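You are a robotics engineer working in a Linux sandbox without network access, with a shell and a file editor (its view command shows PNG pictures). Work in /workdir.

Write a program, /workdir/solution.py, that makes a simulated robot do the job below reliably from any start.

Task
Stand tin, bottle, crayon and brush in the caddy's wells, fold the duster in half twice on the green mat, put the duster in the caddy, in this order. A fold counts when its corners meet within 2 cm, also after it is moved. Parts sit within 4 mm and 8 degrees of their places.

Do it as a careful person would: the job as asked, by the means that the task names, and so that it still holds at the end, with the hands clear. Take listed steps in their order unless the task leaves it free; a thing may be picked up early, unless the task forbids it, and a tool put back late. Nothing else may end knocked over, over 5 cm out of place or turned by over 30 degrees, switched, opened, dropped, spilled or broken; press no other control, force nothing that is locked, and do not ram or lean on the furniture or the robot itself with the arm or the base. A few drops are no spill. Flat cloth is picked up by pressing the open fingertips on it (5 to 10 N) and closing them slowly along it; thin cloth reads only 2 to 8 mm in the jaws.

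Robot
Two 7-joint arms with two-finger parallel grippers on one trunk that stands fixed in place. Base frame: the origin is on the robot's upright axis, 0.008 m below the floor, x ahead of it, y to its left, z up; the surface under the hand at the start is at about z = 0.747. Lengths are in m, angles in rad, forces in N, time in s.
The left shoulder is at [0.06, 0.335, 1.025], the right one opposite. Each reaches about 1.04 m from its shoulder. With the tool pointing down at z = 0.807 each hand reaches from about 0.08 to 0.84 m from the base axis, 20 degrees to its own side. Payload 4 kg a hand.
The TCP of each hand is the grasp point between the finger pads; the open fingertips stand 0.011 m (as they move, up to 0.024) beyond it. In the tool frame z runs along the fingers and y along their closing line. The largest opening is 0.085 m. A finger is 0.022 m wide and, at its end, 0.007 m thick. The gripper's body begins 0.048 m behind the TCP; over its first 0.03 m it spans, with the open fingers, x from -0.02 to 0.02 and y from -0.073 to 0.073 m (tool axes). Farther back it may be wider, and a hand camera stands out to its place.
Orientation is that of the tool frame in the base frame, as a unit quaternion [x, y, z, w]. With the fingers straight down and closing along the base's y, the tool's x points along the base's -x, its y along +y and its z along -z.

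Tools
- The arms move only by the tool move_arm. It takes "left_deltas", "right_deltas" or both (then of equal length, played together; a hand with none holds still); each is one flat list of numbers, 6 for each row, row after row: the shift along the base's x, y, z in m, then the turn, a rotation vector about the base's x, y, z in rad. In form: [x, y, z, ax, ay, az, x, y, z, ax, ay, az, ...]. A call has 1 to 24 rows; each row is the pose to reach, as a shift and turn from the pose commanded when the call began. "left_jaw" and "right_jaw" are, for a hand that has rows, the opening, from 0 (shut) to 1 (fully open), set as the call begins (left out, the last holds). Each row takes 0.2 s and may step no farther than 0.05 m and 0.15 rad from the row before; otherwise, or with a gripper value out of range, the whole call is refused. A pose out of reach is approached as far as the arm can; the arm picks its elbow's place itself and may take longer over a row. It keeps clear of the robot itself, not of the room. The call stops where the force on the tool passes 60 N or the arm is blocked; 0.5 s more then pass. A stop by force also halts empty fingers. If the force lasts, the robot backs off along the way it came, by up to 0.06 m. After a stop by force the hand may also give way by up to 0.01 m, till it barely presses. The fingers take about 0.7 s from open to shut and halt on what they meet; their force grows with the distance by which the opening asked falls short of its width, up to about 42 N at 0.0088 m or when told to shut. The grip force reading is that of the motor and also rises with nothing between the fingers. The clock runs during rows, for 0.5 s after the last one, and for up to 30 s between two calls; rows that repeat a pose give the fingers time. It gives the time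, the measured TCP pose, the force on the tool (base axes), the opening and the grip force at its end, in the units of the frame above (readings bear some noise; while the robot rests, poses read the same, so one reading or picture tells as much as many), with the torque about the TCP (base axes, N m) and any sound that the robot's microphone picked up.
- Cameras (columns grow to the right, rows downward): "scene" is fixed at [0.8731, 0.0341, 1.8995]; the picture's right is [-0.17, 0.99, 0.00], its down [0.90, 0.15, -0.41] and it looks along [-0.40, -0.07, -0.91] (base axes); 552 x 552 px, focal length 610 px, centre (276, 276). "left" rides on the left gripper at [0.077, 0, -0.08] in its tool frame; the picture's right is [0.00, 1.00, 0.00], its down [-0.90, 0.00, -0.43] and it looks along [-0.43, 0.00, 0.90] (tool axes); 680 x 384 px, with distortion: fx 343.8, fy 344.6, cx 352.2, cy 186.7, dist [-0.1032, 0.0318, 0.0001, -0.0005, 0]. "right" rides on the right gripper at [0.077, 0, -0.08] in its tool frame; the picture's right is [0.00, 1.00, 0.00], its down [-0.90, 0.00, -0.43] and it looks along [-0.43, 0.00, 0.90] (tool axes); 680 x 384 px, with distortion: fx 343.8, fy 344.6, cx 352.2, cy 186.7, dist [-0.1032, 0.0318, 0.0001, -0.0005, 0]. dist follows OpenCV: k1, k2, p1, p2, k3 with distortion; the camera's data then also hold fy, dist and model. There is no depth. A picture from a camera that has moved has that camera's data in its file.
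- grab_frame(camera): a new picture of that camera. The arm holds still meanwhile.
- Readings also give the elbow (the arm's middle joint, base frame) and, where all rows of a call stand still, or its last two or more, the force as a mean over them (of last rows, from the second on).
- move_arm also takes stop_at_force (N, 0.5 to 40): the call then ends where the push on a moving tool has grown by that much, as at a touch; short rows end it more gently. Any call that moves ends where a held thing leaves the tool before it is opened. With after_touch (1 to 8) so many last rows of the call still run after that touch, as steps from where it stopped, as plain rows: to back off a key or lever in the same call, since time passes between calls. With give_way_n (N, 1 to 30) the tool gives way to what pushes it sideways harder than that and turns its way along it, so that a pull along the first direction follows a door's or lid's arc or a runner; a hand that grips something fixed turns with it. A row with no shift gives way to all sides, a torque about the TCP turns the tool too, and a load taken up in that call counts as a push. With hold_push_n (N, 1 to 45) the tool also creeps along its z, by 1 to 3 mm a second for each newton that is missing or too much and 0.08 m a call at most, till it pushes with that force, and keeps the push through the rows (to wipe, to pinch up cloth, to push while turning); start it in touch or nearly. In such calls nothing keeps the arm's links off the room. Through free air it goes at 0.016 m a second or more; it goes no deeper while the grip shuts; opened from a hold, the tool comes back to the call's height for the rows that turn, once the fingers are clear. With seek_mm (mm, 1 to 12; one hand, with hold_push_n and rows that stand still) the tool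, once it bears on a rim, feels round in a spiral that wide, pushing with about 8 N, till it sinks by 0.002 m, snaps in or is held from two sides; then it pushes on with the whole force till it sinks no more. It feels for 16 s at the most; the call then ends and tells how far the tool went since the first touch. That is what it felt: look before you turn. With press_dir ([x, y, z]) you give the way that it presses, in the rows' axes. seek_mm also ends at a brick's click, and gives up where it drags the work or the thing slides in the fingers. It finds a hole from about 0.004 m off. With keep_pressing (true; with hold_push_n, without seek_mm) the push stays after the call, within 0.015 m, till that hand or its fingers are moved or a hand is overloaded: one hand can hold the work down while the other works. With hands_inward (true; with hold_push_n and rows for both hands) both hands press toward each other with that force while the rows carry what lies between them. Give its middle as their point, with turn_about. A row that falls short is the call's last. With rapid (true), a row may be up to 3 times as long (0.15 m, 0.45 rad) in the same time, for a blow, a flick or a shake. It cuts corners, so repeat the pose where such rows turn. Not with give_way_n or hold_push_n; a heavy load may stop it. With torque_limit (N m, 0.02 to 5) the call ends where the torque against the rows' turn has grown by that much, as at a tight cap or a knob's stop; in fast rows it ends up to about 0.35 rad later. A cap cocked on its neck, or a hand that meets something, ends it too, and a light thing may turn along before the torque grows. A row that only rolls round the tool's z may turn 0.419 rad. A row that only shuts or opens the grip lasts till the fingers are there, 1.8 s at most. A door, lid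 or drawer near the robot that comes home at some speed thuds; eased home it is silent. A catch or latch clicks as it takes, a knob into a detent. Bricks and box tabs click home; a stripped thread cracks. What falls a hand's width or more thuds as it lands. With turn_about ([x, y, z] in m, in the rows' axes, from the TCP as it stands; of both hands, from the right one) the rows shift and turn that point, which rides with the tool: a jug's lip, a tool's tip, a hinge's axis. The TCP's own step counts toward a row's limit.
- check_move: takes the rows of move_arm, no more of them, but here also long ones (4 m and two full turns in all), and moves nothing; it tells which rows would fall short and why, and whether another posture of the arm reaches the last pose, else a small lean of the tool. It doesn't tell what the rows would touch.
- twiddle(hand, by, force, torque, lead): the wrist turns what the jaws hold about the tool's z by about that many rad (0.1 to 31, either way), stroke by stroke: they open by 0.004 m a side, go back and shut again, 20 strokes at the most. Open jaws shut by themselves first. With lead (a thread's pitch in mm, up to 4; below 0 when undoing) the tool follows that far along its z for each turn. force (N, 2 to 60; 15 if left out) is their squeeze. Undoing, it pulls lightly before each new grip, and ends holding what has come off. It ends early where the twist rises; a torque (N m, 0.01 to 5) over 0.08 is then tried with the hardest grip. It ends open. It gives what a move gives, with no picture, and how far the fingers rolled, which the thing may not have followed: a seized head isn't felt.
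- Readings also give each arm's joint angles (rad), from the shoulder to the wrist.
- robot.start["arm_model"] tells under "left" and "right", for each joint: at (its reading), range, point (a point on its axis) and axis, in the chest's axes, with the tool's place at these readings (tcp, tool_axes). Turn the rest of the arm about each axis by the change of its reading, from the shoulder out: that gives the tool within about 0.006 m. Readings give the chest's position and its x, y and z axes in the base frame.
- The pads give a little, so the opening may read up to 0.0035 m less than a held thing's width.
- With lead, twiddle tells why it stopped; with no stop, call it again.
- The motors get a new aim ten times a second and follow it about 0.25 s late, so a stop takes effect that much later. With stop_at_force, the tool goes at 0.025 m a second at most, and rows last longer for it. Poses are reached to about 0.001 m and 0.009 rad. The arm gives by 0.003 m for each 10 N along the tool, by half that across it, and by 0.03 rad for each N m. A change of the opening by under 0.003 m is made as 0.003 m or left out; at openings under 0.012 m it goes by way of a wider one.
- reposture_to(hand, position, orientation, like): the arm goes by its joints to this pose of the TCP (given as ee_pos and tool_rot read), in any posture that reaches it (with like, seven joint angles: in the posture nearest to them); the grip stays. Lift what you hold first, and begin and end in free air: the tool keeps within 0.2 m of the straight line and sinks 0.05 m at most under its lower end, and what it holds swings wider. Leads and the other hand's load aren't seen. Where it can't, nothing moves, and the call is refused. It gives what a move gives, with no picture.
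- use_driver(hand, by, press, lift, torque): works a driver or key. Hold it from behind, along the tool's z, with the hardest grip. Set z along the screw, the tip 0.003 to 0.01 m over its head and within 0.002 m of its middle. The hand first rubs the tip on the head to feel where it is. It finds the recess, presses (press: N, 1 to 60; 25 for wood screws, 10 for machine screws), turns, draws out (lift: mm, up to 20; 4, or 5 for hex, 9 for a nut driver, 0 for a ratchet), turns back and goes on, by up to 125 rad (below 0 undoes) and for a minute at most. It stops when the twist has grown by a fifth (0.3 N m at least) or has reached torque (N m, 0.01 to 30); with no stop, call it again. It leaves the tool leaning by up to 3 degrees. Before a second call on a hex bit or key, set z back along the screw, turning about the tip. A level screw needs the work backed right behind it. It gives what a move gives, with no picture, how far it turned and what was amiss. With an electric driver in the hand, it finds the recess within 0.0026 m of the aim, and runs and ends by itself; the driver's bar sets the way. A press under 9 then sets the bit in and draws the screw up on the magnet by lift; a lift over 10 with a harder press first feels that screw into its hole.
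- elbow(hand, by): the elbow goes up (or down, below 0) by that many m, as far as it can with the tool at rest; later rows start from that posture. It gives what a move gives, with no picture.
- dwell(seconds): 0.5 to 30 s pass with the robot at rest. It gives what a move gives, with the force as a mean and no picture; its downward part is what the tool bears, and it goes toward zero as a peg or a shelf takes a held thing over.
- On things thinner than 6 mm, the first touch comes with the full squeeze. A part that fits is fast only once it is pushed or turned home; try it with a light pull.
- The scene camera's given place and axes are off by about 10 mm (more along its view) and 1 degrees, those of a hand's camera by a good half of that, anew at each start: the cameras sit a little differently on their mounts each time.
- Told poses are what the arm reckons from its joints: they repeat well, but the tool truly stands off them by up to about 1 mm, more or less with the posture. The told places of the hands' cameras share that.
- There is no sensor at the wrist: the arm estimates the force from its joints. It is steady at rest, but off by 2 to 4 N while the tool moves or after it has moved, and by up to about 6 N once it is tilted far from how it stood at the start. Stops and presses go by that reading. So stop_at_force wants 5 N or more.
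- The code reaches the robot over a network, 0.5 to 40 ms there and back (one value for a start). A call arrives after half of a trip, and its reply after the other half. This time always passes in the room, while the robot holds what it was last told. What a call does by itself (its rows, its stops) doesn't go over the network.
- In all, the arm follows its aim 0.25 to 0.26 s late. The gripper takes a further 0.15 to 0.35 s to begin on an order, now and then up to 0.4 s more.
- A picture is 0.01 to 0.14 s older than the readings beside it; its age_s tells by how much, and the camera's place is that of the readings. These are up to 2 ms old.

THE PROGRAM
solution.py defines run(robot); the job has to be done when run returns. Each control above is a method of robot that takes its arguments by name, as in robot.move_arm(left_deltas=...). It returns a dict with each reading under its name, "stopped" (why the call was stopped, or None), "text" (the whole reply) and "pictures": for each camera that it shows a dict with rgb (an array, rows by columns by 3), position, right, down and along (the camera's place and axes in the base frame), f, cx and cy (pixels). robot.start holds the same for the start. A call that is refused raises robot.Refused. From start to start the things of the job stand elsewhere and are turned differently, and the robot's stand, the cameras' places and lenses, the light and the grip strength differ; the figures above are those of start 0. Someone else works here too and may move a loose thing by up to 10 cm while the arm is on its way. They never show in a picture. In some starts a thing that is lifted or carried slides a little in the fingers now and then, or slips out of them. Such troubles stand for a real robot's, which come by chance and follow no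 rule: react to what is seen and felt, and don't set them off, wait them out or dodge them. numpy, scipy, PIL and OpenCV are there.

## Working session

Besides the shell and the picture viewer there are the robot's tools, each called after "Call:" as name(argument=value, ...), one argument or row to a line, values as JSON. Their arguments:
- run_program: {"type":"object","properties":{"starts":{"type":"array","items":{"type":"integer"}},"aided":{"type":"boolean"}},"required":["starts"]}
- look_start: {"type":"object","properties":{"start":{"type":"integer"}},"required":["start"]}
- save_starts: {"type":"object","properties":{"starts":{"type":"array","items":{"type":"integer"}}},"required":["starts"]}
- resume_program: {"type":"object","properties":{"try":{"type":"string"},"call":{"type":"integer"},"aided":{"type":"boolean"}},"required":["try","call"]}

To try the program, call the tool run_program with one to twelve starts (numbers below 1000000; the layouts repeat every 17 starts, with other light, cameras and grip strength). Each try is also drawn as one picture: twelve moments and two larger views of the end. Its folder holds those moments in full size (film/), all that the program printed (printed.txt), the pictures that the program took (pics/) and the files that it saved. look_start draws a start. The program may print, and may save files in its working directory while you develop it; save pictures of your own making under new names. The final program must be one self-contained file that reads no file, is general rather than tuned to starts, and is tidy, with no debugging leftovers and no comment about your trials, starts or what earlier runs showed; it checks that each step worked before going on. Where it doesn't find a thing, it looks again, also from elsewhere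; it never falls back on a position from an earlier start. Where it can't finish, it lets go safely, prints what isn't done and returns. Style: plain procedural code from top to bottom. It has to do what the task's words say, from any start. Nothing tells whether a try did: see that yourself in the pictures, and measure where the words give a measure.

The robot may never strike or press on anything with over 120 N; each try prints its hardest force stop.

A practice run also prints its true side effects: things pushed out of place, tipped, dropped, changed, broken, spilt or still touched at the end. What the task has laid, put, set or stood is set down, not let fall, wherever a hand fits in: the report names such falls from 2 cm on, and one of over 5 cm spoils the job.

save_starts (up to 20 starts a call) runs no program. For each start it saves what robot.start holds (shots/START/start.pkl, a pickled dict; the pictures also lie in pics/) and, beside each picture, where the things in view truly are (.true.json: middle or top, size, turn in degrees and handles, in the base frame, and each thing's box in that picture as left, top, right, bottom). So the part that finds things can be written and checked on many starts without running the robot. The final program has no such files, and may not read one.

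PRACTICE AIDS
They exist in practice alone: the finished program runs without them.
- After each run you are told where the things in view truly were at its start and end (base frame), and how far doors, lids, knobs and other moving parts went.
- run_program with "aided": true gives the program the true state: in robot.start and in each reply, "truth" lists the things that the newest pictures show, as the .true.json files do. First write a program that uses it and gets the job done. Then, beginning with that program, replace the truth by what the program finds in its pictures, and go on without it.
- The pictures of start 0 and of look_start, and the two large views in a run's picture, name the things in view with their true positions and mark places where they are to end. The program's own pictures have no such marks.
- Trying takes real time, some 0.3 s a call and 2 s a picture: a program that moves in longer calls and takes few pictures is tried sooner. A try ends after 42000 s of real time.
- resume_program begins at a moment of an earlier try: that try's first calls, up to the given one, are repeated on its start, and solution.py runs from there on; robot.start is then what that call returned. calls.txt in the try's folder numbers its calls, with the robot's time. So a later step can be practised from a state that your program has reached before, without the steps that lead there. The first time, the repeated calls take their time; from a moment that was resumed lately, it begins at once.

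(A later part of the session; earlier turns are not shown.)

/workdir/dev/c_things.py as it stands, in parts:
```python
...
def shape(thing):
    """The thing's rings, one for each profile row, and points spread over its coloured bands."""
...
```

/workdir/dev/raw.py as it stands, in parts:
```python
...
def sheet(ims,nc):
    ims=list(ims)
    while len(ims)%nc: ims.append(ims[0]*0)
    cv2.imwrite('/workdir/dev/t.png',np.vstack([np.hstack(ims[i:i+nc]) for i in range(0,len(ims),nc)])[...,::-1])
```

```bash
cd /workdir; cat dev/d_stand.py
```

```text
# ---------------------------------------------------------------- getting to know the bench

def look_from(hand, target, distance, aside=0.0, lean=0.0):
    """A picture of the target, with the camera turned `aside` from the arm's own direction."""
    travel(hand, *viewpoint(hand, target, distance, bearing(target - SHOULDER[hand]) + aside, lean), JAW)
    return look(hand)


def survey(hand, round_=0):
    """Pictures from high up that together show the mat; each round looks from other places."""
    park(other_hand(hand))
    places = placed(S["mat"], [[-0.14 + 0.07 * (round_ % 2), y, 0] for y in (0.15, -0.12)])
    return [look_from(hand, place, 0.46, S["mat"][2] - bearing(place - SHOULDER[hand]) + 0.4 * round_, 0.3) for place in places]


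def locate_caddy(views):
    """Find the caddy in these pictures or in new ones, and then in one from right above it."""
    for round_ in range(3):
        rough = rough_caddy(views)
        for _ in range(2):
            if rough is not None:
                view = look_from("right", at_height(rough, CADDY_TOP), 0.38, 0.5 * round_, 0.3)
                frame = find_caddy(view)
                if frame is not None:
                    S["caddy"] = frame
                    return view
                rough = rough_caddy([view])
        views = survey("right", round_)
    raise RuntimeError("the caddy was not found")


def feel_table():
    """The mat's height from a light touch on the tray's floor, or None."""
    park("left")
    spot = placed(S["caddy"], TRAY + (TRAY_FLOOR + tip_reach(0) + 0.012) * UP)
    spot -= 0.05 * heading(bearing(spot - SHOULDER["right"]))
    travel("right", spot, reaching("right", spot + 0.1 * UP, tool_axes(0.0)), 0.0)
    touched = not shift("right", -0.024 * UP, speed=0.012, stop_at_force=6)
    height = tool_pose("right")[0][2] - tip_reach(0) + 0.0005 - TRAY_FLOOR
    return height if touched and abs(height - S["table"]) < 0.008 else None


def learn_bench():
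    """Find mat, caddy and things, and work out how the cameras sit on the hands."""
    move(jaws={hand: JAW for hand in HANDS}, wait=2,
         **{hand: [(np.array([0.56, -0.23 * SENSE[hand], 1.16]), tool_axes(0, 0.45))] for hand in HANDS})
    overview = [look(hand) for hand in HANDS]
    wider = [look("scene")] if find_mat(overview) is None else []
    S["mat"] = find_mat(overview + wider)
    if S["mat"] is None:
        raise RuntimeError("the green mat was not found")
    for round_ in range(3):
        park("left")
        views = [locate_caddy(overview)]
        views += [look_from("right", placed(S["caddy"], [0, y, CADDY_TOP]), 0.25, aside + 0.2 * round_)
                  for y, aside in ((0.09, -1.6), (-0.03, -0.2), (0.09, 1.1), (0.05, 2.3))]
        park("right")
        views += [look_from("left", at_height(S["caddy"], CADDY_TOP), 0.33, aside + 0.2 * round_) for aside in (1.3, 0, -1.6)]
        frame = calibrate(views, S["caddy"])
        if frame is not None:
            break
        S["mount"] = {camera: np.zeros(6) for camera in S["mount"]}
        S["table"] = TABLE_GUESS
    else:
        raise RuntimeError("the cameras could not be checked against the caddy")
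    S["caddy"] = frame
    print('cal0', S["caddy"].round(4), round(S["table"], 4))  # DBG
    frame = calibrate(views, frame, feel_table())
    S["caddy"] = S["caddy"] if frame is None else frame
    near_edge = look_from("right", placed(S["mat"], [-MAT_HALF[0], 0, 0]), 0.42)
    S["mat"] = find_mat(overview + wider + [near_edge])
    print('cal', S["caddy"].round(4), round(S["table"], 4), S["mat"].round(3), find_mat(overview).round(3), tr('caddy'))  # DBG
    views = overview + survey("right")
    for name, thing in THINGS.items():
        S["poses"][name] = next(iter(likely_places(views[1:], thing, False)), None)
    note_duster(views)


def note_duster(views):
    """Remember where the duster lies, so that the fingers keep off it."""
    grid = level_grid(S["mat"], 0.55, 0.004, 0.008)
    patch = largest_patch(ndimage.binary_opening((colour_map(views, "yellow", grid)[0] > 0.7) & on_mat(grid, 0.0), np.ones((2, 2))))
    heights = np.minimum(ndimage.distance_transform_edt(patch) * 0.006, 0.05)
    S["heap"] = (grid + heights[..., None] * UP)[::2, ::2][patch[::2, ::2]]


# ---------------------------------------------------------------- standing the things in their wells

def well_place(name, height):
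    return placed(S["caddy"], [THINGS[name]["well"], WELL_ROW, height])


def obstacles(name):
    """Points on the other things, the caddy and the duster."""
    points = [body(THINGS[other], pose) for other, pose in S["poses"].items() if other != name and pose is not None]
    caddy = [outline(*(CADDY_HALF - inset), 0, z, 0.008)[0] for inset, z in ((0, 0.01), (0, CADDY_TOP - 0.002), (0.006, CADDY_TOP - 0.002))]
    caddy += [[[x, y, CADDY_TOP - 0.002] for x in np.linspace(-0.11, 0.11, 23) for y in (0.078, 0.1, 0.125)]]
    return np.vstack(points + [placed(S["caddy"], np.vstack(caddy)), S["heap"]])


def clearance(place, axes, width, points):
    """How far the gripper and its camera stay from these points."""
    tip, inner = tip_reach(width), width / 2
    own = (points - place) @ axes
    own[:, 1] = np.abs(own[:, 1])
    boxes = np.array([[[-0.011, inner - 0.008, tip - 0.016], [0.011, inner + 0.010, tip]],
                      [[-0.012, inner - 0.008, tip - 0.036], [0.012, inner + 0.018, tip - 0.016]],
                      [[-0.02, 0.0, -0.08], [0.02, max(inner + 0.034, 0.062), tip - 0.05]],
                      [[-0.02, inner, tip - 0.05], [0.02, inner + 0.034, tip - 0.036]],
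                      [[-0.047, 0.0, -0.3], [0.047, 0.064, -0.07]],
                      [[0.04, 0.0, -0.18], [0.11, 0.04, -0.068]]])[:, :, None]
    return np.linalg.norm(np.maximum(np.maximum(boxes[:, 0] - own, own - boxes[:, 1]), 0), axis=-1).min()


def grips(thing, pose, lean):
    """The tool poses with this lean that hold the thing by two opposite sides, as (place, axes, width)."""
    top, radius = thing["profile"][-1][0], max(row[1] for row in thing["profile"])
    upright = abs(pose[1][2, 2]) > 0.7
    if any(thing["core"]):
        yaws = bearing(pose[1][:, 0]) + np.pi / 2 * np.array([0, 1, 2, 3] if upright else [1, 3])
    else:
        yaws = np.arange(24) * np.pi / 12 if upright else bearing(pose[1][:, 2]) + np.array([0, np.pi])
    for yaw in yaws:
        axes = tool_axes(yaw, lean)
        width = 2 * (radius + np.abs(axes[:, 1] @ pose[1])[:2] @ thing["core"])
        dip = 0.011 * abs(np.sin(lean))
        if top > 0.04:
            spot, beyond = pose[0] + 0.039 * pose[1][:, 2], 0.010
        else:
            spot, beyond = pose[0] + (0.0205 + dip * upright) * pose[1][:, 2], 0.0045
        lowest = body(thing, pose)[:, 2].min() + 0.0015
        spot[2] += max(0, lowest - (spot[2] - beyond * np.cos(lean) - dip))
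        yield spot + (beyond - tip_reach(width)) * axes[:, 2], axes, width


def merit(hand, place, axes, width, points):
    """How good a tool pose is for taking or leaving a thing; below 0 it can't be used."""
    if not (in_reach(hand, place, axes) and in_reach(hand, place + 0.09 * UP, axes)):
        return -1.0
    room = min(clearance(place - back * axes[:, 2], axes, width, points) for back in (0, 0.02, 0.05))
    twist = abs(arm_angles(hand, place, axes)[3])
    return 1 + min(room, 0.012) / 0.004 - 0.03 * twist ** 2 - 0.6 * (twist > 2.4)


def plan_carry(hand, name, pose, goal, tip, yaws):
    """The best way to take the thing and leave its lowest middle at the goal, tipped by `tip` and turned to one of `yaws`.

    Gives (merit, tool pose that takes it, width, tool pose that leaves it), or None."""
    thing, points, best = THINGS[name], obstacles(name), None
    for lean in ((0, 0.15, 0.3, 0.45, 0.6) if tip == 0 else (-0.4, -0.55)):
        for place, axes, width in grips(thing, pose, lean):
            taking = merit(hand, place, axes, width + 0.02, points) - abs(lean)
            tipped = turn(tip * axes[:, 1])
            up = (tipped @ pose[1])[2]
            righted = up[2] >= pose[1][2, 2] + 0.9 and abs(up[0]) * thing["core"][0] < 0.01
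            if taking < 0 or best and taking + 4 < best[0] or tip and not righted:
                continue
            for yaw in yaws:
                spin = turn([0, 0, yaw - bearing((tipped @ pose[1])[:, 0])]) @ tipped
                hanging = (body(thing, pose) - place) @ spin.T
                end = goal - np.r_[(spin @ (middle_of(thing, pose) - place))[:2], hanging[:, 2].min()]
                leaving = merit(hand, end, spin @ axes, width + 0.012, points[points[:, 2] > goal[2] + 0.014])
                if leaving > 0 and (best is None or taking + leaving > best[0]):
                    best = (taking + leaving, (place, axes), width, (end, spin @ axes))
    return best


def free_places(name, near):
    """Places on the mat in both hands' reach with room round them, the nearest first."""
    places = level_grid([0.48, 0.0], 0.2, 0.04, 0).reshape(-1, 3)
    places = places[on_mat(places, 0.06) & (ground(places) == 0)]
    room = np.linalg.norm((places[:, None] - obstacles(name))[..., :2], axis=-1).min(1)
    return places[np.argsort(0.1 * np.linalg.norm(places - near, axis=1) - np.minimum(room, 0.10))]


def plan_step(name, pose):
    """The next carry that brings the thing nearer to standing in its well, as (hand, plan, whether it ends in the well); or None."""
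    all_round = np.arange(24) * np.pi / 12
    top_inward = [yaw for yaw in np.arange(-2, 3) * 0.25 - np.pi / 2 if abs(yaw - bearing(pose[1][:, 0])) > 0.4]
    if pose[1][2, 2] > 0.7:
        yaws = S["caddy"][2] + np.pi / 2 + (np.array([0, np.pi]) if any(THINGS[name]["core"]) else all_round)
        for hand in HANDS[::-1]:
            plan = plan_carry(hand, name, pose, well_place(name, WELL_FLOOR), 0.0, yaws)
            if plan:
                return hand, plan, True
    places = free_places(name, pose[0])
    for tip, yaws in ((np.pi / 2, all_round), (0.0, top_inward), (0.0, all_round)):
        for goals in (places[:2], places[2:12]):
            plans = [(hand, plan_carry(hand, name, pose, goal, tip, yaws), False) for hand in HANDS for goal in goals]
            if any(each[1] for each in plans):
                return max((each for each in plans if each[1]), key=lambda each: each[1][0])
    return None


def look_at_thing(name, near, aside=-1.1):
    """A close picture of this place; the tin is seen more from the side, as its two ends look alike."""
    hand = "right" if np.linalg.norm((near - SHOULDER["right"])[:2]) < 0.85 else "left"
    park(other_hand(hand))
    past = 0.06 * (name == "tin") * heading(bearing(near - SHOULDER[hand]) + aside)
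    return look_from(hand, at_height(near + past, 0.03), 0.22, aside)


def locate_thing(name):
    """The thing's pose from a close look; where it is not as last seen, search the whole mat for it."""
    thing, last = THINGS[name], S["poses"][name]
    if last is not None:
        view = look_at_thing(name, middle_of(thing, last))
        pose = spot_thing(view, thing, middle_of(thing, last))
        if pose:
            return pose
    for round_ in range(3):
        views = survey(HANDS[round_ != 1], round_)
        note_duster(views)
        for fallen in (False, True):
            for guess in likely_places(views, thing, fallen):
                near = middle_of(thing, guess)
                view = look_at_thing(name, near, (-1.1, 1.1, 0.0)[round_])
                pose = spot_thing(view, thing, near)
                if pose:
                    return pose
    raise RuntimeError(f"the {name} was not found")


def take_thing(hand, name, grip, width):
    """Close the fingers on the thing, unless it is no longer where it was seen."""
    thing, (place, axes) = THINGS[name], grip
    clear = body(thing, S["poses"][name])[:, 2].max() + 0.04 - place[2]
    if not travel(hand, place - clear / -axes[2, 2] * axes[:, 2], axes, width + 0.02):
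        return False
    for final in (False, True):
        rating, pose = rate_thing(look(hand), thing, S["poses"][name])
        off = pose[0] - S["poses"][name][0]
        print('   take', round(rating, 2), (off * 1000).round(1), (1000 * (middle_of(thing, pose) - tr(name, 'centre'))).round(1))  # DBG
        if rating < 0.15 or np.linalg.norm(off) > 0.005:
            return False
        S["poses"][name], place = pose, place + off
        if not final and not go(hand, place, axes, speed=0.025, stop_at_force=10, wait=1):
            return False
    set_jaw(hand, width - 0.007)
    return abs(opening(hand) - width) < 0.004


def nudge_thing(name):
    """Press the shut fingertips on a low thing that can't be gripped where it lies, and draw it a little toward free room."""
    points = body(THINGS[name], S["poses"][name])
    top = np.r_[middle_of(THINGS[name], S["poses"][name])[:2], points[:, 2].max()]
    hand = min(HANDS, key=lambda each: np.linalg.norm(top - SHOULDER[each]))
    gaps, out = (top - obstacles(name)) * [1, 1, 0], bearing(top - SHOULDER[hand])
    away = unit(np.exp(-np.linalg.norm(gaps, axis=1) / 0.015) @ unit(gaps) - 0.5 * heading(out))
    axes = reaching(hand, top + 0.06 * UP, tool_axes(out + wrap(bearing(away) - out, np.pi)))
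    park(other_hand(hand))
    if np.ptp(points[:, 2]) < 0.055 and travel(hand, *holding_at(top + 0.04 * UP, axes), 0.0):
        for start in (top, top + 0.011 * away):
            go(hand, *holding_at(start + 0.012 * UP, axes), speed=0.05, wait=1)
            if not shift(hand, -0.02 * UP, speed=0.012, stop_at_force=6):
                shift(hand, 0.017 * away, speed=0.015, wait=2, **dict(PRESS, hold_push_n=5))
            say('   nudged %s' % away.round(2), hand)  # DBG
            shift(hand, 0.012 * UP, speed=0.03)


def in_hand(hand, held):
    """The pose of a thing that lies at `held` in the tool's frame."""
    place, axes = tool_pose(hand)
    return place + axes @ held[0], axes @ held[1]


def in_tool(hand, pose):
    place, axes = tool_pose(hand)
    return (pose[0] - place) @ axes, axes.T @ pose[1]


def seen_in_hand(view, hand, thing, held):
    """Where the thing shows in the fingers, which let it slide down and turn a little between them; None if it doesn't."""
    (foot, axes), across = in_hand(hand, held), tool_pose(hand)[1][:, 1]
    level = unit(np.cross(UP, across))
    frame = np.column_stack([level, across, np.cross(level, across)])
    pivot, fits = tool_pose(hand)[0], []
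    for swing in (0.0, -0.15, 0.15, -0.3, 0.3, -0.45, 0.45, -0.6, 0.6):
        for slide in (0.0, -0.004, 0.004, 0.008, 0.012, 0.016, 0.02, 0.024):
            guess = pivot + turn(swing * across) @ (foot + slide * frame[:, 2] - pivot), turn(swing * across) @ axes
            loose = np.array([0.0005 + abs(swing) / 200, 0.0003, 0.002, 0.004, 0.02 + abs(swing) / 10, 0.015])
            pose, share = fit_thing(view, thing, guess, loose, frame, (6, 3, 2.5))
            fits.append((share - 2 * abs(slide) - 0.2 * abs(swing) - 0.5 * np.linalg.norm(pose[1][:, 2] - guess[1][:, 2]), pose))
            if share > 0.92:
                break
        if not swing and max(fit[0] for fit in fits) > 0.7:
            break
    share, pose = max(fits, key=lambda fit: fit[0])
    print('   in hand', round(share, 2), len(fits), (1000 * (in_tool(hand, pose)[0] - held[0])).round(1), np.degrees(Rotation.from_matrix(in_tool(hand, pose)[1] @ held[1].T).as_rotvec()).round(1))  # DBG
    return in_tool(hand, pose) if share > 0.5 else None


def lower_thing(hand, held, height):
    """Lower the held thing till it bears, and give the height of its foot then."""
    shift(hand, (S["table"] + height - 0.004 - in_hand(hand, held)[0][2]) * UP, speed=0.012, stop_at_force=6)
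    return in_hand(hand, held)[0][2] - S["table"]


def insert_thing(hand, name, held, width, first_sight):
    """Line the held thing up with its well and lower it in. Tells whether it went down to the well's floor."""
    thing = THINGS[name]
    for attempt in range(4):
        view = look(hand)
        frame, share = fit_caddy(view, S["caddy"], 8)
        print('   caddy', round(share, 2), (1000 * (frame - S["caddy"])).round(1))  # DBG
        sight = seen_in_hand(view, hand, thing, held)
        if share < 0.4 or abs(opening(hand) - width) > 0.004:
            return False
        S["caddy"] = frame
        if sight and (first_sight is None or np.linalg.norm(body(thing, sight) - body(thing, first_sight), axis=1).max() > 0.0012):
            held = first_sight = sight
        foot, axes = in_hand(hand, held)
        print('   held err', (1000 * (middle_of(thing, (foot, axes)) - tr(name, 'centre'))).round(1), 'tilt', np.degrees(np.arccos(min(1, axes[2, 2]))).round(1), tr(name, 'tilt'))  # DBG
        spin = turn(np.cross(axes[:, 2], UP))
        if any(thing["core"]):
            spin = turn([0, 0, wrap(frame[2] + np.pi / 2 - bearing((spin @ axes)[:, 0]), np.pi)]) @ spin
        axes = spin @ tool_pose(hand)[1]
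        settle(hand, well_place(name, CADDY_TOP + 0.003) - axes @ held[0], axes)
        height = lower_thing(hand, held, WELL_FLOOR)
        print('   lowered', round(height, 4))  # DBG
        if height > CADDY_TOP + 0.002:
            foot, axes = in_hand(hand, held)
            held, height = in_tool(hand, (at_height(foot, CADDY_TOP), axes)), CADDY_TOP
        elif height > WELL_FLOOR + 0.005 and attempt > 0:
            shift(hand, 0.0, wait=5, hold_push_n=6, seek_mm=3 + attempt, press_dir=[0, 0, -1])
            height = in_hand(hand, held)[0][2] - S["table"]
            say('   seek %.4f' % height, hand)  # DBG
        if height < WELL_FLOOR + 0.005:
            return True
        shift(hand, (CADDY_TOP + 0.006 - height) * UP, speed=0.05, wait=1)
    return False


def passing_height(thing, held, width, mark, points):
    """The least height of the TCP at which the hand and the held thing pass over these points at a waymark."""
    place, axes = pose_at(mark)
    camera = [[0.11, y, -0.068] for y in (-0.04, 0.04)]
    hull = np.vstack([body(thing, held), camera] + finger_parts(width)) @ axes.T
    gaps = np.linalg.norm((points - place)[:, :2], axis=1)[:, None] - np.linalg.norm(hull[:, :2], axis=1)
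    return 0.021 + (points[:, 2:] - hull[:, 2])[gaps < 0.018].max(initial=S["table"] - hull[:, 2].min())


def carry_thing(hand, name, held, end, above):
    """Carry the held thing to `above` over the tool pose `end`, by a low way that bends round what is tall."""
    points = obstacles(name)
    first, last = waymarks(hand, [end])
    parts = np.linspace(0, 1, 3 + int(max(np.linalg.norm((last - first)[:3]) / 0.016, np.linalg.norm((last - first)[3:]) / 0.1)))
    side = np.r_[heading(bearing(last - first) + np.pi / 2), np.zeros(4)]
    ways = [first + np.outer(parts, last - first) + np.outer(np.sin(np.pi * parts), bow * side) for bow in (0, -0.05, 0.05, -0.1, 0.1)]
    costs = []
    for way in ways:
        needed = np.array([passing_height(THINGS[name], held, opening(hand), mark, points) for mark in way])
        needed[[0, -1]] = np.maximum(needed[[0, -1]], [first[2] + 0.01, last[2] + above])
        way[:, 2] = (needed - 0.6 * np.linalg.norm(way[:, None, :2] - way[:, :2], axis=-1)).max(1)
        length = np.linalg.norm(np.diff(way[:, :3], axis=0), axis=1).sum()
        usable = on_mat(way[:, :3], 0.04).all() and all(in_reach(hand, *pose_at(mark)) for mark in way)
        costs.append(length * (way[:, 2].mean() - min(first[2], last[2])) + (not usable) * (1 + (way is not ways[0])))
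    way = ways[np.argmin(costs)]
    return move(speed=0.12, wait=1, **{hand: [pose_at(mark) for mark in way]})


def let_go(hand, width):
    """Open the fingers a little and draw them back."""
    set_jaw(hand, width + 0.012, wait=3)
    shift(hand, -0.055 * tool_pose(hand)[1][:, 2] + 0.01 * UP, speed=0.1)


def check_caddy(target, aside=-0.6):
    """A close picture of this place on the caddy (in its own frame), which is looked for anew if it has moved."""
    park("left")
    for _ in range(3):
        view = look_from("right", placed(S["caddy"], target), 0.26, aside)
        frame, share = fit_caddy(view, S["caddy"], 14)
        if share > 0.55:
            S["caddy"] = frame
            return view
        locate_caddy([view])
    raise RuntimeError("the caddy was lost from sight")


def is_seated(view, name):
    """Whether the picture shows the thing standing on the floor of its well."""
    thing = dict(THINGS[name], sunk=CADDY_TOP - WELL_FLOOR)
    home = (well_place(name, WELL_FLOOR), turn([0, 0, S["caddy"][2] + np.pi / 2]))
    pose, share = fit_thing(view, thing, home, np.array([0.001, 0.001, 0.0003, 0.01, 0.01, 0.02]), reaches=(4, 2.5, 2.5))
    score = likeness(view, thing, pose[0][None], pose[1])[0][0]
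    top = pose[0] + (shape(thing)[0][-1][0] * [0.6, 0.6, 1]) @ pose[1].T
    coloured = sample(colours(view)[thing["profile"][-1][2]], project(view, top)).mean()
    print('   seated?', name, round(share, 2), round(score, 2), round(coloured, 2), (1000 * (pose[0] - home[0])).round(1), tr(name))  # DBG
    seated = share > 0.6 and score > 0.07 and coloured > 0.4 and np.linalg.norm(pose[0] - home[0]) < 0.0045 and pose[1][2, 2] > np.cos(0.14)
    if seated:
        S["poses"][name] = pose
    return seated


def stands_in_well(name):
    return any(is_seated(check_caddy([THINGS[name]["well"] / 2, WELL_ROW - 0.02, CADDY_TOP], aside), name) for aside in (-0.6, 0.8))


def stand_thing(name):
    """Stand one thing in its well; one that has fallen is first stood up on the mat."""
    thing = THINGS[name]
    for _ in range(20):
        pose = S["poses"][name] = locate_thing(name)
        step = plan_step(name, pose)
        if step is None:
            nudge_thing(name)
            continue
        hand, (_, grip, width, end), to_well = step
        print(name, S["now"]["time"], hand, to_well, 'merit', round(_, 2), 'lean', np.linalg.norm(split_turn(grip[1])[1]).round(2), 'yaws', round(split_turn(grip[1])[0], 2), round(split_turn(end[1])[0], 2))  # DBG
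        park(other_hand(hand))
        if not take_thing(hand, name, grip, width):
            let_go(hand, width + 0.008)
            if clearance(*grip, width + 0.02, obstacles(name)) < 0.006:
                nudge_thing(name)
            continue
        grip, held = tool_pose(hand), in_tool(hand, S["poses"][name])
        squared = turn(np.cross(held[1][:, 2], unit(held[1][:, 2] * [1, 0, 1]))) @ held[1]
        held = (middle_of(thing, held) * [1, 0, 1] - middle_of(thing, (0, squared)), squared)
        sight = seen_in_hand(look(hand), hand, thing, held)
        arrived = carry_thing(hand, name, held, end, CADDY_TOP - WELL_FLOOR + 0.021)
        done = arrived and to_well and insert_thing(hand, name, held, width, sight)
        if not done and opening(hand) > width - 0.005:
            if to_well or not arrived:
                spare = free_places(name, grip[0])[0] - np.r_[middle_of(thing, pose)[:2], body(thing, pose)[:, 2].min()]
                end = (grip[0] + spare, grip[1])
                carry_thing(hand, name, held, end, 0.015)
            go(hand, end[0] + 0.02 * UP, end[1], speed=0.08)
            shift(hand, -0.026 * UP, speed=0.012, stop_at_force=6)
        S["poses"][name] = in_hand(hand, held)
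        let_go(hand, width)
        if to_well and stands_in_well(name):
            return
    raise RuntimeError(f"the {name} would not go into its well")
```

View /workdir/runs/137_start248/film.png

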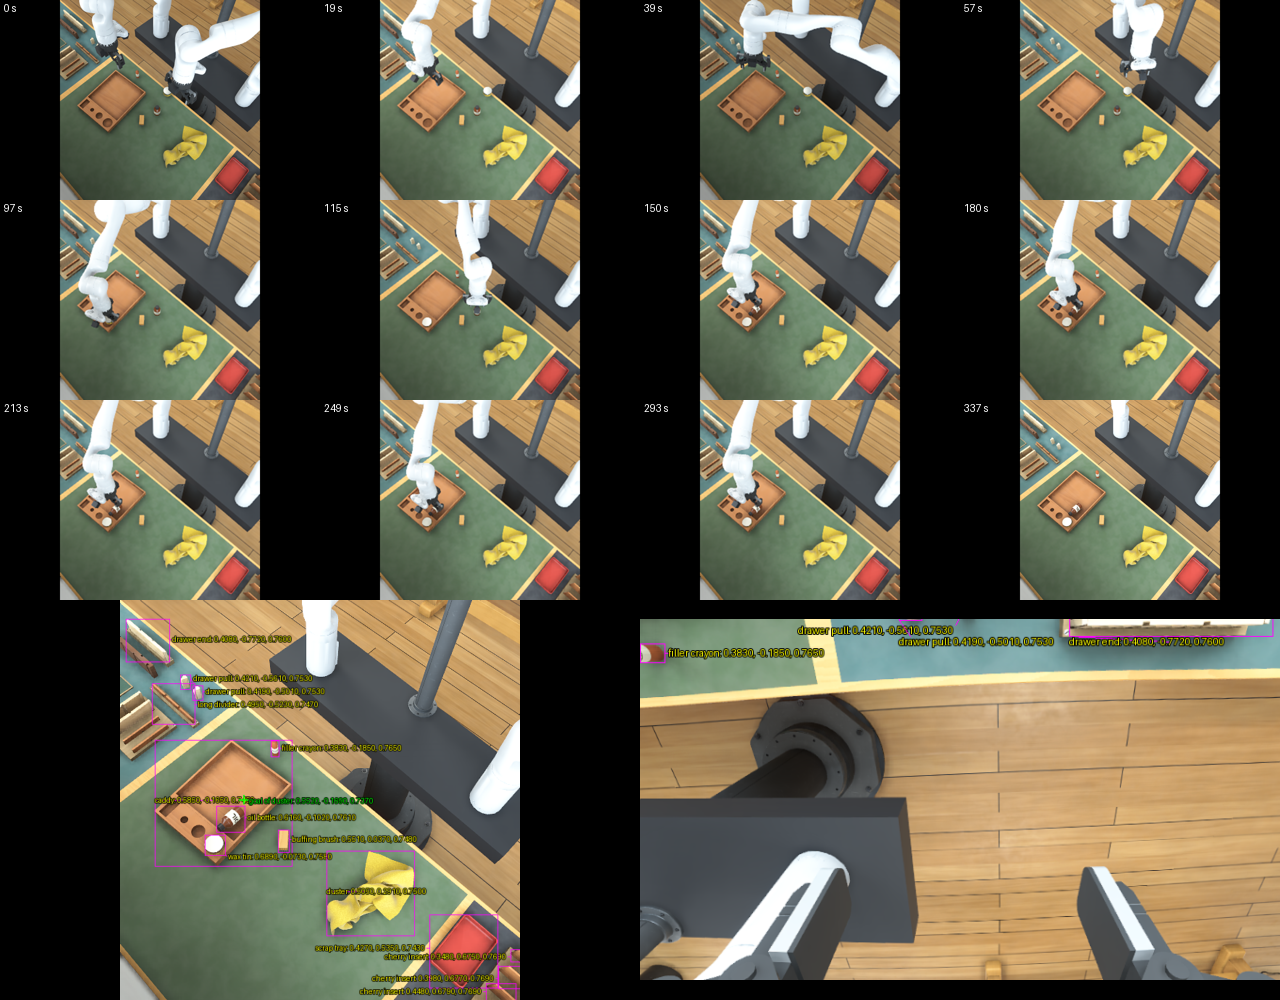

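View /workdir/runs/137_start252/film.png

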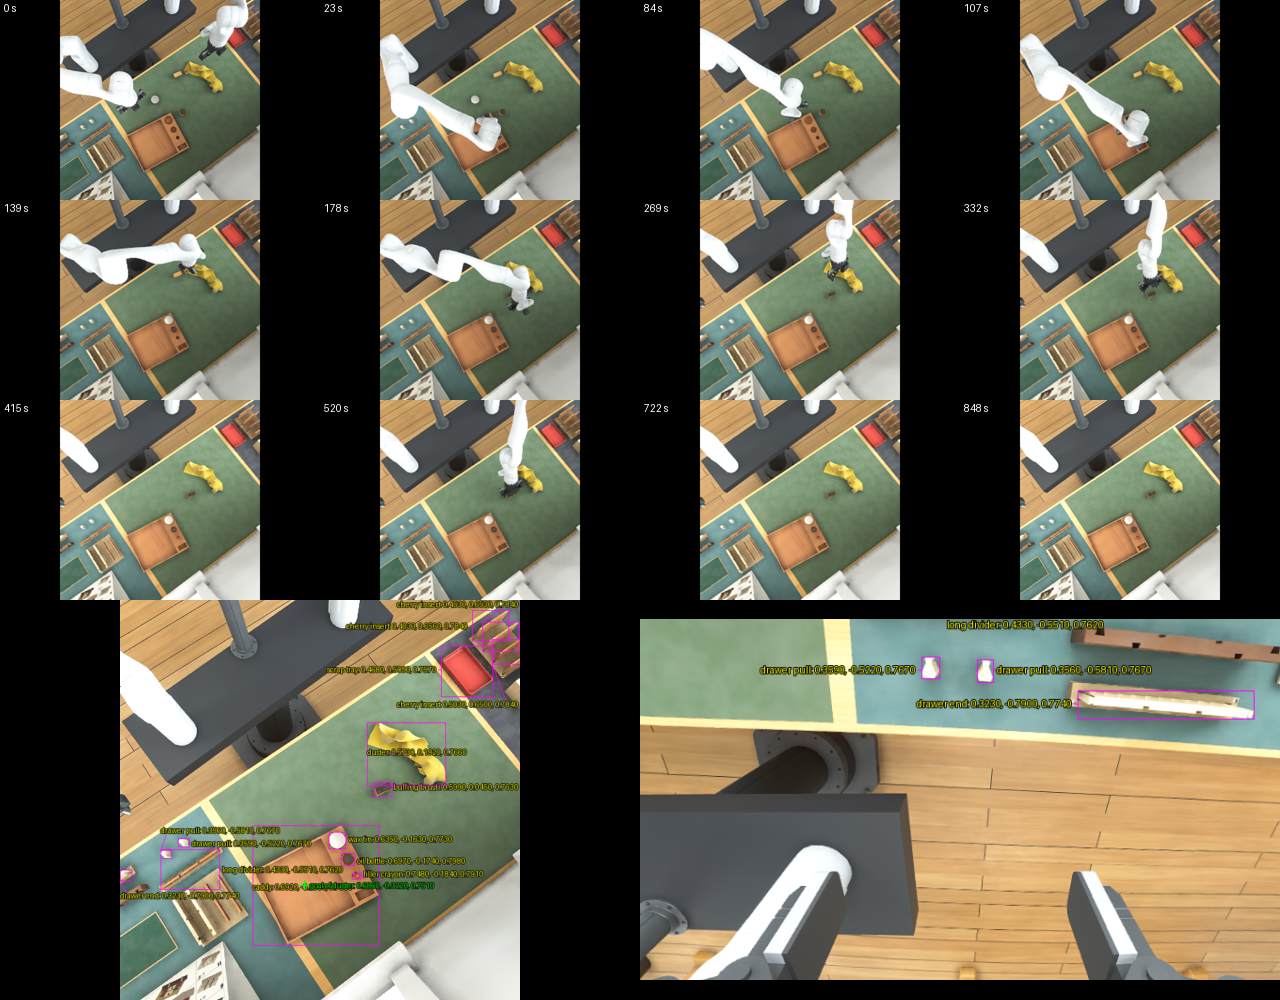

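```bash
cd /workdir; cat dev/c_things.py | grep -v '# DBG'; sed -n '/^THINGS/,/^}/p' dev/a_motion.py
```

```text
# ---------------------------------------------------------------- finding the four things

def facing(thing, eye, points):
    """Which of these points on the thing it doesn't itself hide from the eye (all in its own axes)."""
    heights, radii, _ = zip(*thing["profile"])
    path = points[:, None] + unit(eye - points)[:, None] * np.arange(0.0015, 0.06, 0.002)[:, None]
    out = np.linalg.norm(np.maximum(np.abs(path[..., :2]) - thing["core"], 0), axis=-1)
    inside = (out < np.interp(path[..., 2], heights, radii) - 0.0002) & (path[..., 2] > 0.0002) & (path[..., 2] < heights[-1] - 0.0002)
    return ~inside.any(1) & (points[:, 2] >= thing.get("sunk", 0.0))


def shape(thing):
    """The thing's rings, one for each profile row, and points spread over its coloured bands."""
    if "rings" not in thing:
        rows = thing["profile"]
        thing["rings"] = [outline(*thing["core"], radius, height, 0.003) for height, radius, _ in rows]
        thing["paint"] = {}
        for (z0, r0, colour), (z1, r1, _) in zip(rows, rows[1:]):
            for part in (0.3, 0.7):
                band = outline(*thing["core"], r0 + part * (r1 - r0), z0 + part * (z1 - z0), 0.006)[0]
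                thing["paint"].setdefault(colour, []).extend(band)
        for part in (0.35, 0.75):
            for end in (0, -1):
                thing["paint"].setdefault(rows[end][2], []).extend(thing["rings"][end][0][::2] * [part, part, 1])
        thing["paint"] = {colour: np.array(points) for colour, points in thing["paint"].items()}
    return thing["rings"], thing["paint"]


def body(thing, pose):
    """Points all over the thing in this pose (foot, axes)."""
    return pose[0] + np.vstack([ring[::3] for ring, _ in shape(thing)[0]]) @ pose[1].T


def middle_of(thing, pose):
    return pose[0] + pose[1][:, 2] * thing["profile"][-1][0] / 2


def thing_edges(thing, eye, up):
    """Points and tangents of the edges that show from the eye, all in the thing's own axes; low bare metal mirrors the mat."""
    rows, rings = thing["profile"], shape(thing)[0]
    points, tangents = [], []
    for i, (ring, along) in enumerate(rings):
        outside = np.cross(along, UP)
        sides = [-UP if j < 0 else UP if j == len(rows) - 1 else
                 outside * (rows[j + 1][0] - rows[j][0]) - UP * (rows[j + 1][1] - rows[j][1]) for j in (i - 1, i)]
        below, above = [((eye - ring) * side).sum(1) > 0 for side in sides]
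        shows = (below | above) if i in (0, len(rows) - 1) or rows[i][2] != rows[i - 1][2] else (below != above)
        points += list(ring[shows])
        tangents += list(along[shows])
    for (z0, r0, _), (z1, r1, _) in zip(rows, rows[1:]):
        cosine = (r0 + (r1 - r0) / (z1 - z0) * (eye[2] - z0)) / np.hypot(*eye[:2])
        if abs(cosine) < 0.9 and not any(thing["core"]):
            for angle in bearing(eye) + np.arccos(cosine) * np.array([-1, 1]):
                low, high = r0 * heading(angle) + z0 * UP, r1 * heading(angle) + z1 * UP
                for part in np.arange(0.0015, z1 - z0, 0.003) / (z1 - z0):
                    points.append(low + part * (high - low))
                    tangents.append(unit(high - low))
    points, tangents = np.array(points), np.array(tangents)
    keep = facing(thing, eye, points)
    if rows[-1][2] == "metal":
        keep &= (points[:, 2] >= rows[1][0]) & (points[:, 2] <= rows[2][0]) | (points @ up > up[2] * rows[-1][0] / 2 + 0.008)
    return points[keep], tangents[keep]


def contrast_image(view):
    if "lab" not in view:
        view["lab"] = cv2.cvtColor(view["rgb"].astype(np.float32) / 255, cv2.COLOR_RGB2Lab)
    return view["lab"]


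def likeness(view, thing, feet, axes):
    """How much the picture looks like the thing with its foot at each of these nearby places, and how much of it is in view."""
    middle = feet.mean(0)
    eye = (camera_pose(view)[0] - middle) @ axes
    centre = axes[:, 2] * thing["profile"][-1][0] / 2
    shifts = (project(view, feet + centre) - project(view, middle + centre))[:, None]
    points, tangents = thing_edges(thing, eye, axes[2])
    pixels, normals = picture_normals(view, middle + points[::2] @ axes.T, tangents[::2] @ axes.T)
    across = normals * max(2.0, 0.002 * view["f"] / np.linalg.norm(eye))
    seen = sample(unhidden(view), pixels + shifts)
    one_side, other_side = [sample(contrast_image(view), pixels + shifts + side * across) for side in (1, -1)]
    steps = np.linalg.norm(one_side - other_side, axis=-1)
    score = ((np.minimum(steps / 22, 1) * seen).sum(1) / np.maximum(seen.sum(1), 5)) ** 2
    rim = project(view, middle + points @ axes.T)
    for colour, points in shape(thing)[1].items():
        pixels = project(view, middle + points @ axes.T)
        mirrors_mat = (colour == "metal") & (points @ axes[2] < (points @ axes[2]).max() - 0.0015)
        pixels = pixels[facing(thing, eye, points) & ~mirrors_mat & (np.linalg.norm(pixels[:, None] - rim, axis=-1).min(1) > 1.6)]
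        if len(pixels) > 2:
            pixels = pixels + shifts
            hits = sample(colours(view)[colour] * unhidden(view), pixels).sum(1)
            score = score * (0.1 + 0.9 * (hits + 1) / (sample(unhidden(view), pixels).sum(1) + 2)) ** 0.6
    return score, seen.mean(1)


def fit_thing(view, thing, pose, loose, frame=np.eye(3), reaches=(7, 4, 2.5, 2.5)):
    """Fit a pose (foot, axes) to the thing's edges; `loose` is how far it may shift along and turn about the frame's axes.

    Gives the pose and the share of the edges in view that were found."""
    centre = middle_of(thing, pose)

    def moved(values):
        spin = turn(frame @ (values * loose)[3:])
        return centre + frame @ (values * loose)[:3] + spin @ (pose[0] - centre), spin @ pose[1]

    def misfit(values):
        foot, axes = moved(values)
        return np.r_[((project(view, foot + points[good] @ axes.T) - found[good]) * normals[good]).sum(1), np.tile(values, 4) * 0.3]

    values = np.zeros(6)
    for reach in reaches:
        foot, axes = moved(values)
        points, tangents = thing_edges(thing, (camera_pose(view)[0] - foot) @ axes, axes[2])
        pixels, normals = picture_normals(view, foot + points @ axes.T, tangents @ axes.T)
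        found, size = find_edges(contrast_image(view), pixels, normals, reach)
        seen = sample(unhidden(view), pixels) > 0.99
        good = seen & (size > 4)
        if good.sum() < 10:
            return pose, 0.0
        values = least_squares(misfit, values, loss="cauchy", f_scale=reach / 4, max_nfev=15).x
    return moved(values), (np.abs(misfit(values)[:good.sum()]) < 1.5).sum() / max(seen.sum(), len(points) / 3)


def attitudes(thing, fallen):
    """The ways in which the thing can stand, or else rest after a fall, with the height of its foot's middle."""
    upright = [turn([0, 0, yaw]) for yaw in (np.arange(10) * np.pi / 10 if any(thing["core"]) else [0])]
    lying = [turn([0, 0, yaw]) @ turn([np.pi / 2, 0, 0]) for yaw in np.arange(20) * np.pi / 10]
    choices = lying + [axes @ turn([np.pi, 0, 0]) for axes in upright if thing["profile"][-1][0] < 0.04] if fallen else upright
    return [(axes, -body(thing, (np.zeros(3), axes))[:, 2].min()) for axes in choices]


def ground(points):
    """The height over the mat of what a thing would rest on at these places."""
    inner = local(S["caddy"], points)
    on_caddy = (np.abs(inner[..., :2]) < CADDY_HALF).all(-1)
    return np.where((np.abs((inner - TRAY)[..., :2]) < TRAY_HALF).all(-1), TRAY_FLOOR, on_caddy * CADDY_TOP)


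def search_thing(views, thing, centres, fallen):
    """The likeliest poses of the thing within 4 cm of these places, best first, as (score, pose)."""
    found = []
    for centre in centres:
        showing = [view for view in views if sample(unhidden(view), project(view, level_grid(centre, 0.041, 0.04, 0.02))).max() > 0]
        for axes, height in attitudes(thing, fallen) if showing else []:
            middles = level_grid(centre, 0.041, 0.0035, height).reshape(-1, 3)
            feet = middles + ground(middles)[:, None] * UP - middle_of(thing, (0, axes)) * [1, 1, 0]
            scores, seen = np.array([likeness(view, thing, feet, axes) for view in showing]).transpose(1, 0, 2)
            score = (scores * seen ** 3).sum(0) / np.maximum((seen ** 3).sum(0), 0.7)
            score *= on_mat(feet, -0.005)
            found.append((score.max(), (feet[score.argmax()], axes)))
    return sorted(found, key=lambda each: -each[0])


def mat_places():
    """Places that cover the part of the mat which the arms reach."""
    return placed(S["mat"], [[x, y, 0] for x in np.arange(-0.30, 0.2, 0.08) for y in np.arange(-0.4, 0.41, 0.08)])


def rate_thing(view, thing, pose):
    """The pose fitted where the thing rests, and how well it then agrees with the picture (0 to 1)."""
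    fits = []
    for tilt, weight in ((0.0, 1.0), (0.04, 0.75)):
        fitted, share = fit_thing(view, thing, pose, np.array([0.01, 0.01, 0, tilt, tilt, 0.3]))
        fits.append((weight * share ** 3 * likeness(view, thing, fitted[0][None], fitted[1])[0][0] ** 0.5, fitted))
        if not 0.06 < fits[0][0] < 0.5:
            break
    return max(fits, key=lambda fit: fit[0] * (fit[1][1][:, 2] @ pose[1][:, 2] > np.cos(0.15)))


def propped(thing, pose, slope):
    """A lying pose with the thing's top raised by this angle, as where it rests on a rim."""
    middle, spin = middle_of(thing, pose), turn(slope * np.cross(pose[1][:, 2], UP))
    return middle + spin @ (pose[0] - middle), spin @ pose[1]


def spot_thing(view, thing, near):
    """The pose of the thing where it stands, lies or leans near this place in a close picture, or None."""
    fits = [(0.2, None)]
    for fallen in (False, True):
        if max(fit[0] for fit in fits) < 0.6:
            poses = [pose for _, pose in search_thing([view], thing, [near], fallen)[:4]]
            fits += [rate_thing(view, thing, pose) for pose in poses]
    if max(fit[0] for fit in fits) <= 0.2:
        fits += [rate_thing(view, thing, propped(thing, pose, slope))
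                 for pose in poses[:2] for slope in (-0.38, -0.25, -0.13, 0.13, 0.25, 0.38)]
    return max(fits, key=lambda fit: fit[0])[1]


def likely_places(views, thing, fallen):
    """Where on the mat the thing seems to be in these pictures, likeliest first."""
    rated = [max((rate_thing(view, thing, pose) for view in views), key=lambda fit: fit[0]) + (score,)
             for score, pose in search_thing(views, thing, mat_places(), fallen)[:10] if score > 0.05]
    poses = []
    for _, pose, _ in sorted(rated, key=lambda each: -each[0] * each[2] ** 0.5):
        if all(np.linalg.norm(middle_of(thing, pose) - middle_of(thing, other)) > 0.03 for other in poses):
            poses.append(pose)
    return poses[:3]
THINGS = {
    "tin": dict(well=-0.0797, rim=(0, 0, 0.025), core=(0, 0), profile=[
        (0, 0.0231, "metal"), (0.003, 0.0241, "yellow"), (0.0178, 0.0239, "metal"), (0.0285, 0.0238, "metal")]),
    "bottle": dict(well=-0.0177, rim=(0, 0, 0.018), core=(0, 0), profile=[
        (0, 0.0168, "brown"), (0.0174, 0.0173, "white"), (0.0438, 0.0172, "brown"), (0.052, 0.0166, "brown"),
        (0.062, 0.0075, "brown"), (0.066, 0.010, "black"), (0.078, 0.010, "grey")]),
    "crayon": dict(well=0.0343, rim=(0, 0, 0.010), core=(0, 0), profile=[
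        (0, 0.009, "orange"), (0.0169, 0.0093, "white"), (0.0414, 0.0092, "orange"), (0.057, 0.009, "orange"), (0.066, 0.0036, "orange")]),
    "brush": dict(well=0.0903, rim=(0.013, 0.026, 0), core=(0.022, 0.009), profile=[
        (0, 0.0006, "black"), (0.0173, 0.003, "tan"), (0.032, 0.003, "tan")]),
}
```

```bash
cd /workdir; for s in 248 252; do echo == $s; awk '{printf "%s:%s%s ", $1,$2, ($4=="move_arm"?"":"["substr($4,1,4)"]")}' runs/137_start$s/calls.txt | cut -c$([ $s = 248 ] && echo 620-2000 || echo 1400-3600); echo; done
```

```text
== 248
] 62:121.4 63:121.4[grab] 64:126.2 65:128.0 66:129.3 67:131.8 68:131.9[grab] 69:134.9 70:134.9[grab] 71:138.5 72:138.6[grab] 73:142.1 74:142.1[grab] 75:144.1 76:144.1[grab] 77:147.5 78:147.6[grab] 79:150.4 80:151.5 81:151.6[grab] 82:153.0 83:154.5 84:156.6 85:156.6[grab] 86:160.2 87:161.3 88:161.4[grab] 89:164.0 90:164.1[grab] 91:165.5 92:166.8 93:167.7 94:169.9 95:169.9[grab] 96:173.5 97:174.6 98:174.6[grab] 99:177.3 100:177.3[grab] 101:178.7 102:180.1 103:180.8 104:183.0 105:183.0[grab] 106:185.8 107:186.9 108:187.0[grab] 109:188.4 110:189.7 111:191.9 112:191.9[grab] 113:194.7 114:195.8 115:195.9[grab] 116:197.3 117:198.6 118:200.8 119:200.8[grab] 120:203.6 121:204.8 122:204.8[grab] 123:206.2 124:207.5 125:209.7 126:209.7[grab] 127:212.6 128:213.7 129:213.7[grab] 130:215.1 131:216.5 132:218.6 133:218.7[grab] 134:221.5 135:222.6 136:222.6[grab] 137:224.0 138:225.4 139:227.5 140:227.6[grab] 141:230.4 142:231.6 143:231.6[grab] 144:233.0 145:234.3 146:236.5 147:236.5[grab] 148:239.3 149:240.5 150:240.5[grab] 151:241.9 152:243.2 153:245.4 154:245.4[grab] 155:248.2 156:249.4 157:249.4[grab] 158:250.8 159:252.2 160:254.3 161:254.4[grab] 162:257.2 163:258.3 164:258.4[grab] 165:259.8 166:261.1 167:263.3 168:263.3[grab] 169:266.1 170:267.2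 171:267.3[grab] 172:268.7 173:270.0 174:272.2 175:272.2[grab] 176:275.1 177:276.2 178:276.2[grab] 179:277.6 180:279.0 181:281.1 1

== 252
9[grab] 130:245.3 131:246.8 132:247.7 133:253.2 134:254.7 135:259.3 136:259.3[grab] 137:263.9 138:269.3 139:270.6 140:271.8 141:271.8[grab] 142:274.8 143:274.8[grab] 144:276.2 145:277.5 146:278.4 147:283.9 148:285.2 149:289.0 150:289.1[grab] 151:293.7 152:299.3 153:300.6 154:301.7 155:301.7[grab] 156:304.7 157:304.7[grab] 158:306.1 159:307.5 160:308.5 161:314.0 162:315.5 163:319.3 164:319.4[grab] 165:324.1 166:329.5 167:331.1 168:332.2 169:332.2[grab] 170:335.2 171:335.2[grab] 172:336.6 173:337.9 174:338.9 175:344.2 176:345.7 177:349.7 178:349.7[grab] 179:354.3 180:359.7 181:361.2 182:362.3 183:362.3[grab] 184:365.3 185:365.4[grab] 186:366.8 187:368.2 188:369.1 189:374.5 190:376.0 191:379.8 192:379.9[grab] 193:385.1 194:390.6 195:391.9 196:393.1 197:393.1[grab] 198:396.1 199:396.1[grab] 200:397.5 201:398.8 202:399.8 203:405.1 204:406.6 205:410.5 206:410.6[grab] 207:415.1 208:420.5 209:422.0 210:423.1 211:423.1[grab] 212:426.2 213:426.2[grab] 214:427.6 215:428.9 216:429.8 217:435.3 218:436.8 219:441.4 220:441.4[grab] 221:446.7 222:452.0 223:453.3 224:454.4 225:454.4[grab] 226:457.5 227:457.5[grab] 228:458.9 229:460.2 230:461.1 231:466.4 232:468.0 233:472.6 234:472.6[grab] 235:477.3 236:483.4 237:484.9 238:486.8 239:486.8[grab] 240:489.8 241:489.8[grab] 242:491.3 243:492.6 244:493.6 245:499.1 246:500.6 247:504.5 248:504.5[grab] 249:509.1 250:514.5 251:515.8 252:517.0 253:517.0[grab] 254:520.0 255:520.0[grab] 256:521.4 257:522.7 258:523.8 259:529.3 260:530.8 261:534.6 262:534.6[grab] 263:539.2 264:544.6 265:546.0 266:547.1 267:547.1[grab] 268:550.1 269:550.1[grab] 270:551.5 271:553.0 272:553.9 273:559.2 274:560.5 275:565.1 276:565.1[grab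] 277:570.5 278:575.8 279:577.1 280:578.2 281:578.3[grab] 282:581.3 283:581.3[grab] 284:582.7 285:584.1 286:585.2 287:590.5 288:592.1 289:596.1 290:596.1[grab] 291:600.6 292:605.9 293:607.4 294:608.5 295:608.5[grab] 296:611.5 297:611.6[grab] 298:613.0 299:614.5 300:615.5 301:621.6 302:623.1 303:627.1 304:627.1[grab] 305:630.6 306:630.6[grab] 307:632.6 308:632.6[grab] 309:640.7 310:640.7[grab] 311:643.4 312:643.4[grab] 313:646.3 314:646.3[grab] 315:665.9 316:665.9[grab] 317:670.6 318:676.6 319:677.9 320:679.2 321:679.2[grab] 322:682.2
```

```bash
cd /workdir; cat > dev/sh.py <<'E'
import sys,glob,cv2,numpy as np
sc=float(sys.argv[1]); nc=int(sys.argv[2]); ims=[]
for a in sys.argv[3:]:
    run,ns=a.split(':')
    for n in ns.split(','):
        f=glob.glob('/workdir/runs/%s*/pics/%03d_*.png'%(run,int(n)))[0]; im=cv2.imread(f)
        if im.shape[1]==680: im=im[:,120:580]
        im=cv2.resize(im,(int(460*sc),int(384*sc)),interpolation=cv2.INTER_AREA); cv2.putText(im,f.split('/')[-1][:-4],(3,14),0,.5,(255,255,255)); ims.append(im)
while len(ims)%nc: ims.append(ims[0]*0)
cv2.imwrite('/workdir/dev/t.png',np.vstack([np.hstack(ims[i:i+nc]) for i in range(0,len(ims),nc)]))
E
ls runs/137_start252/pics | grep png | awk -F_ '$1>=84 && $1<145' | tr '\n' ' '; python3 dev/sh.py 0.8 4 137_start248:70,72,74,76,78,81,88,90,108 137_start252:129,136,141
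```

```text
087_right.png 089_right.png 093_right.png 095_right.png 097_right.png 101_right.png 111_right.png 113_right.png 117_right.png 119_right.png 121_right.png 128_right.png 130_right.png 133_right.png 135_right.png 137_right.png 140_right.png 142_right.png 144_right.png Traceback (most recent call last):
  File "/workdir/dev/sh.py", line 6, in <module>
    f=glob.glob('/workdir/runs/%s*/pics/%03d_*.png'%(run,int(n)))[0]; im=cv2.imread(f)
      ~~~~~~~~~~~~~~~~~~~~~~~~~~~~~~~~~~~~~~~~~~~~~~~~~~~~~~~~~~~^^^
IndexError: list index out of range
```

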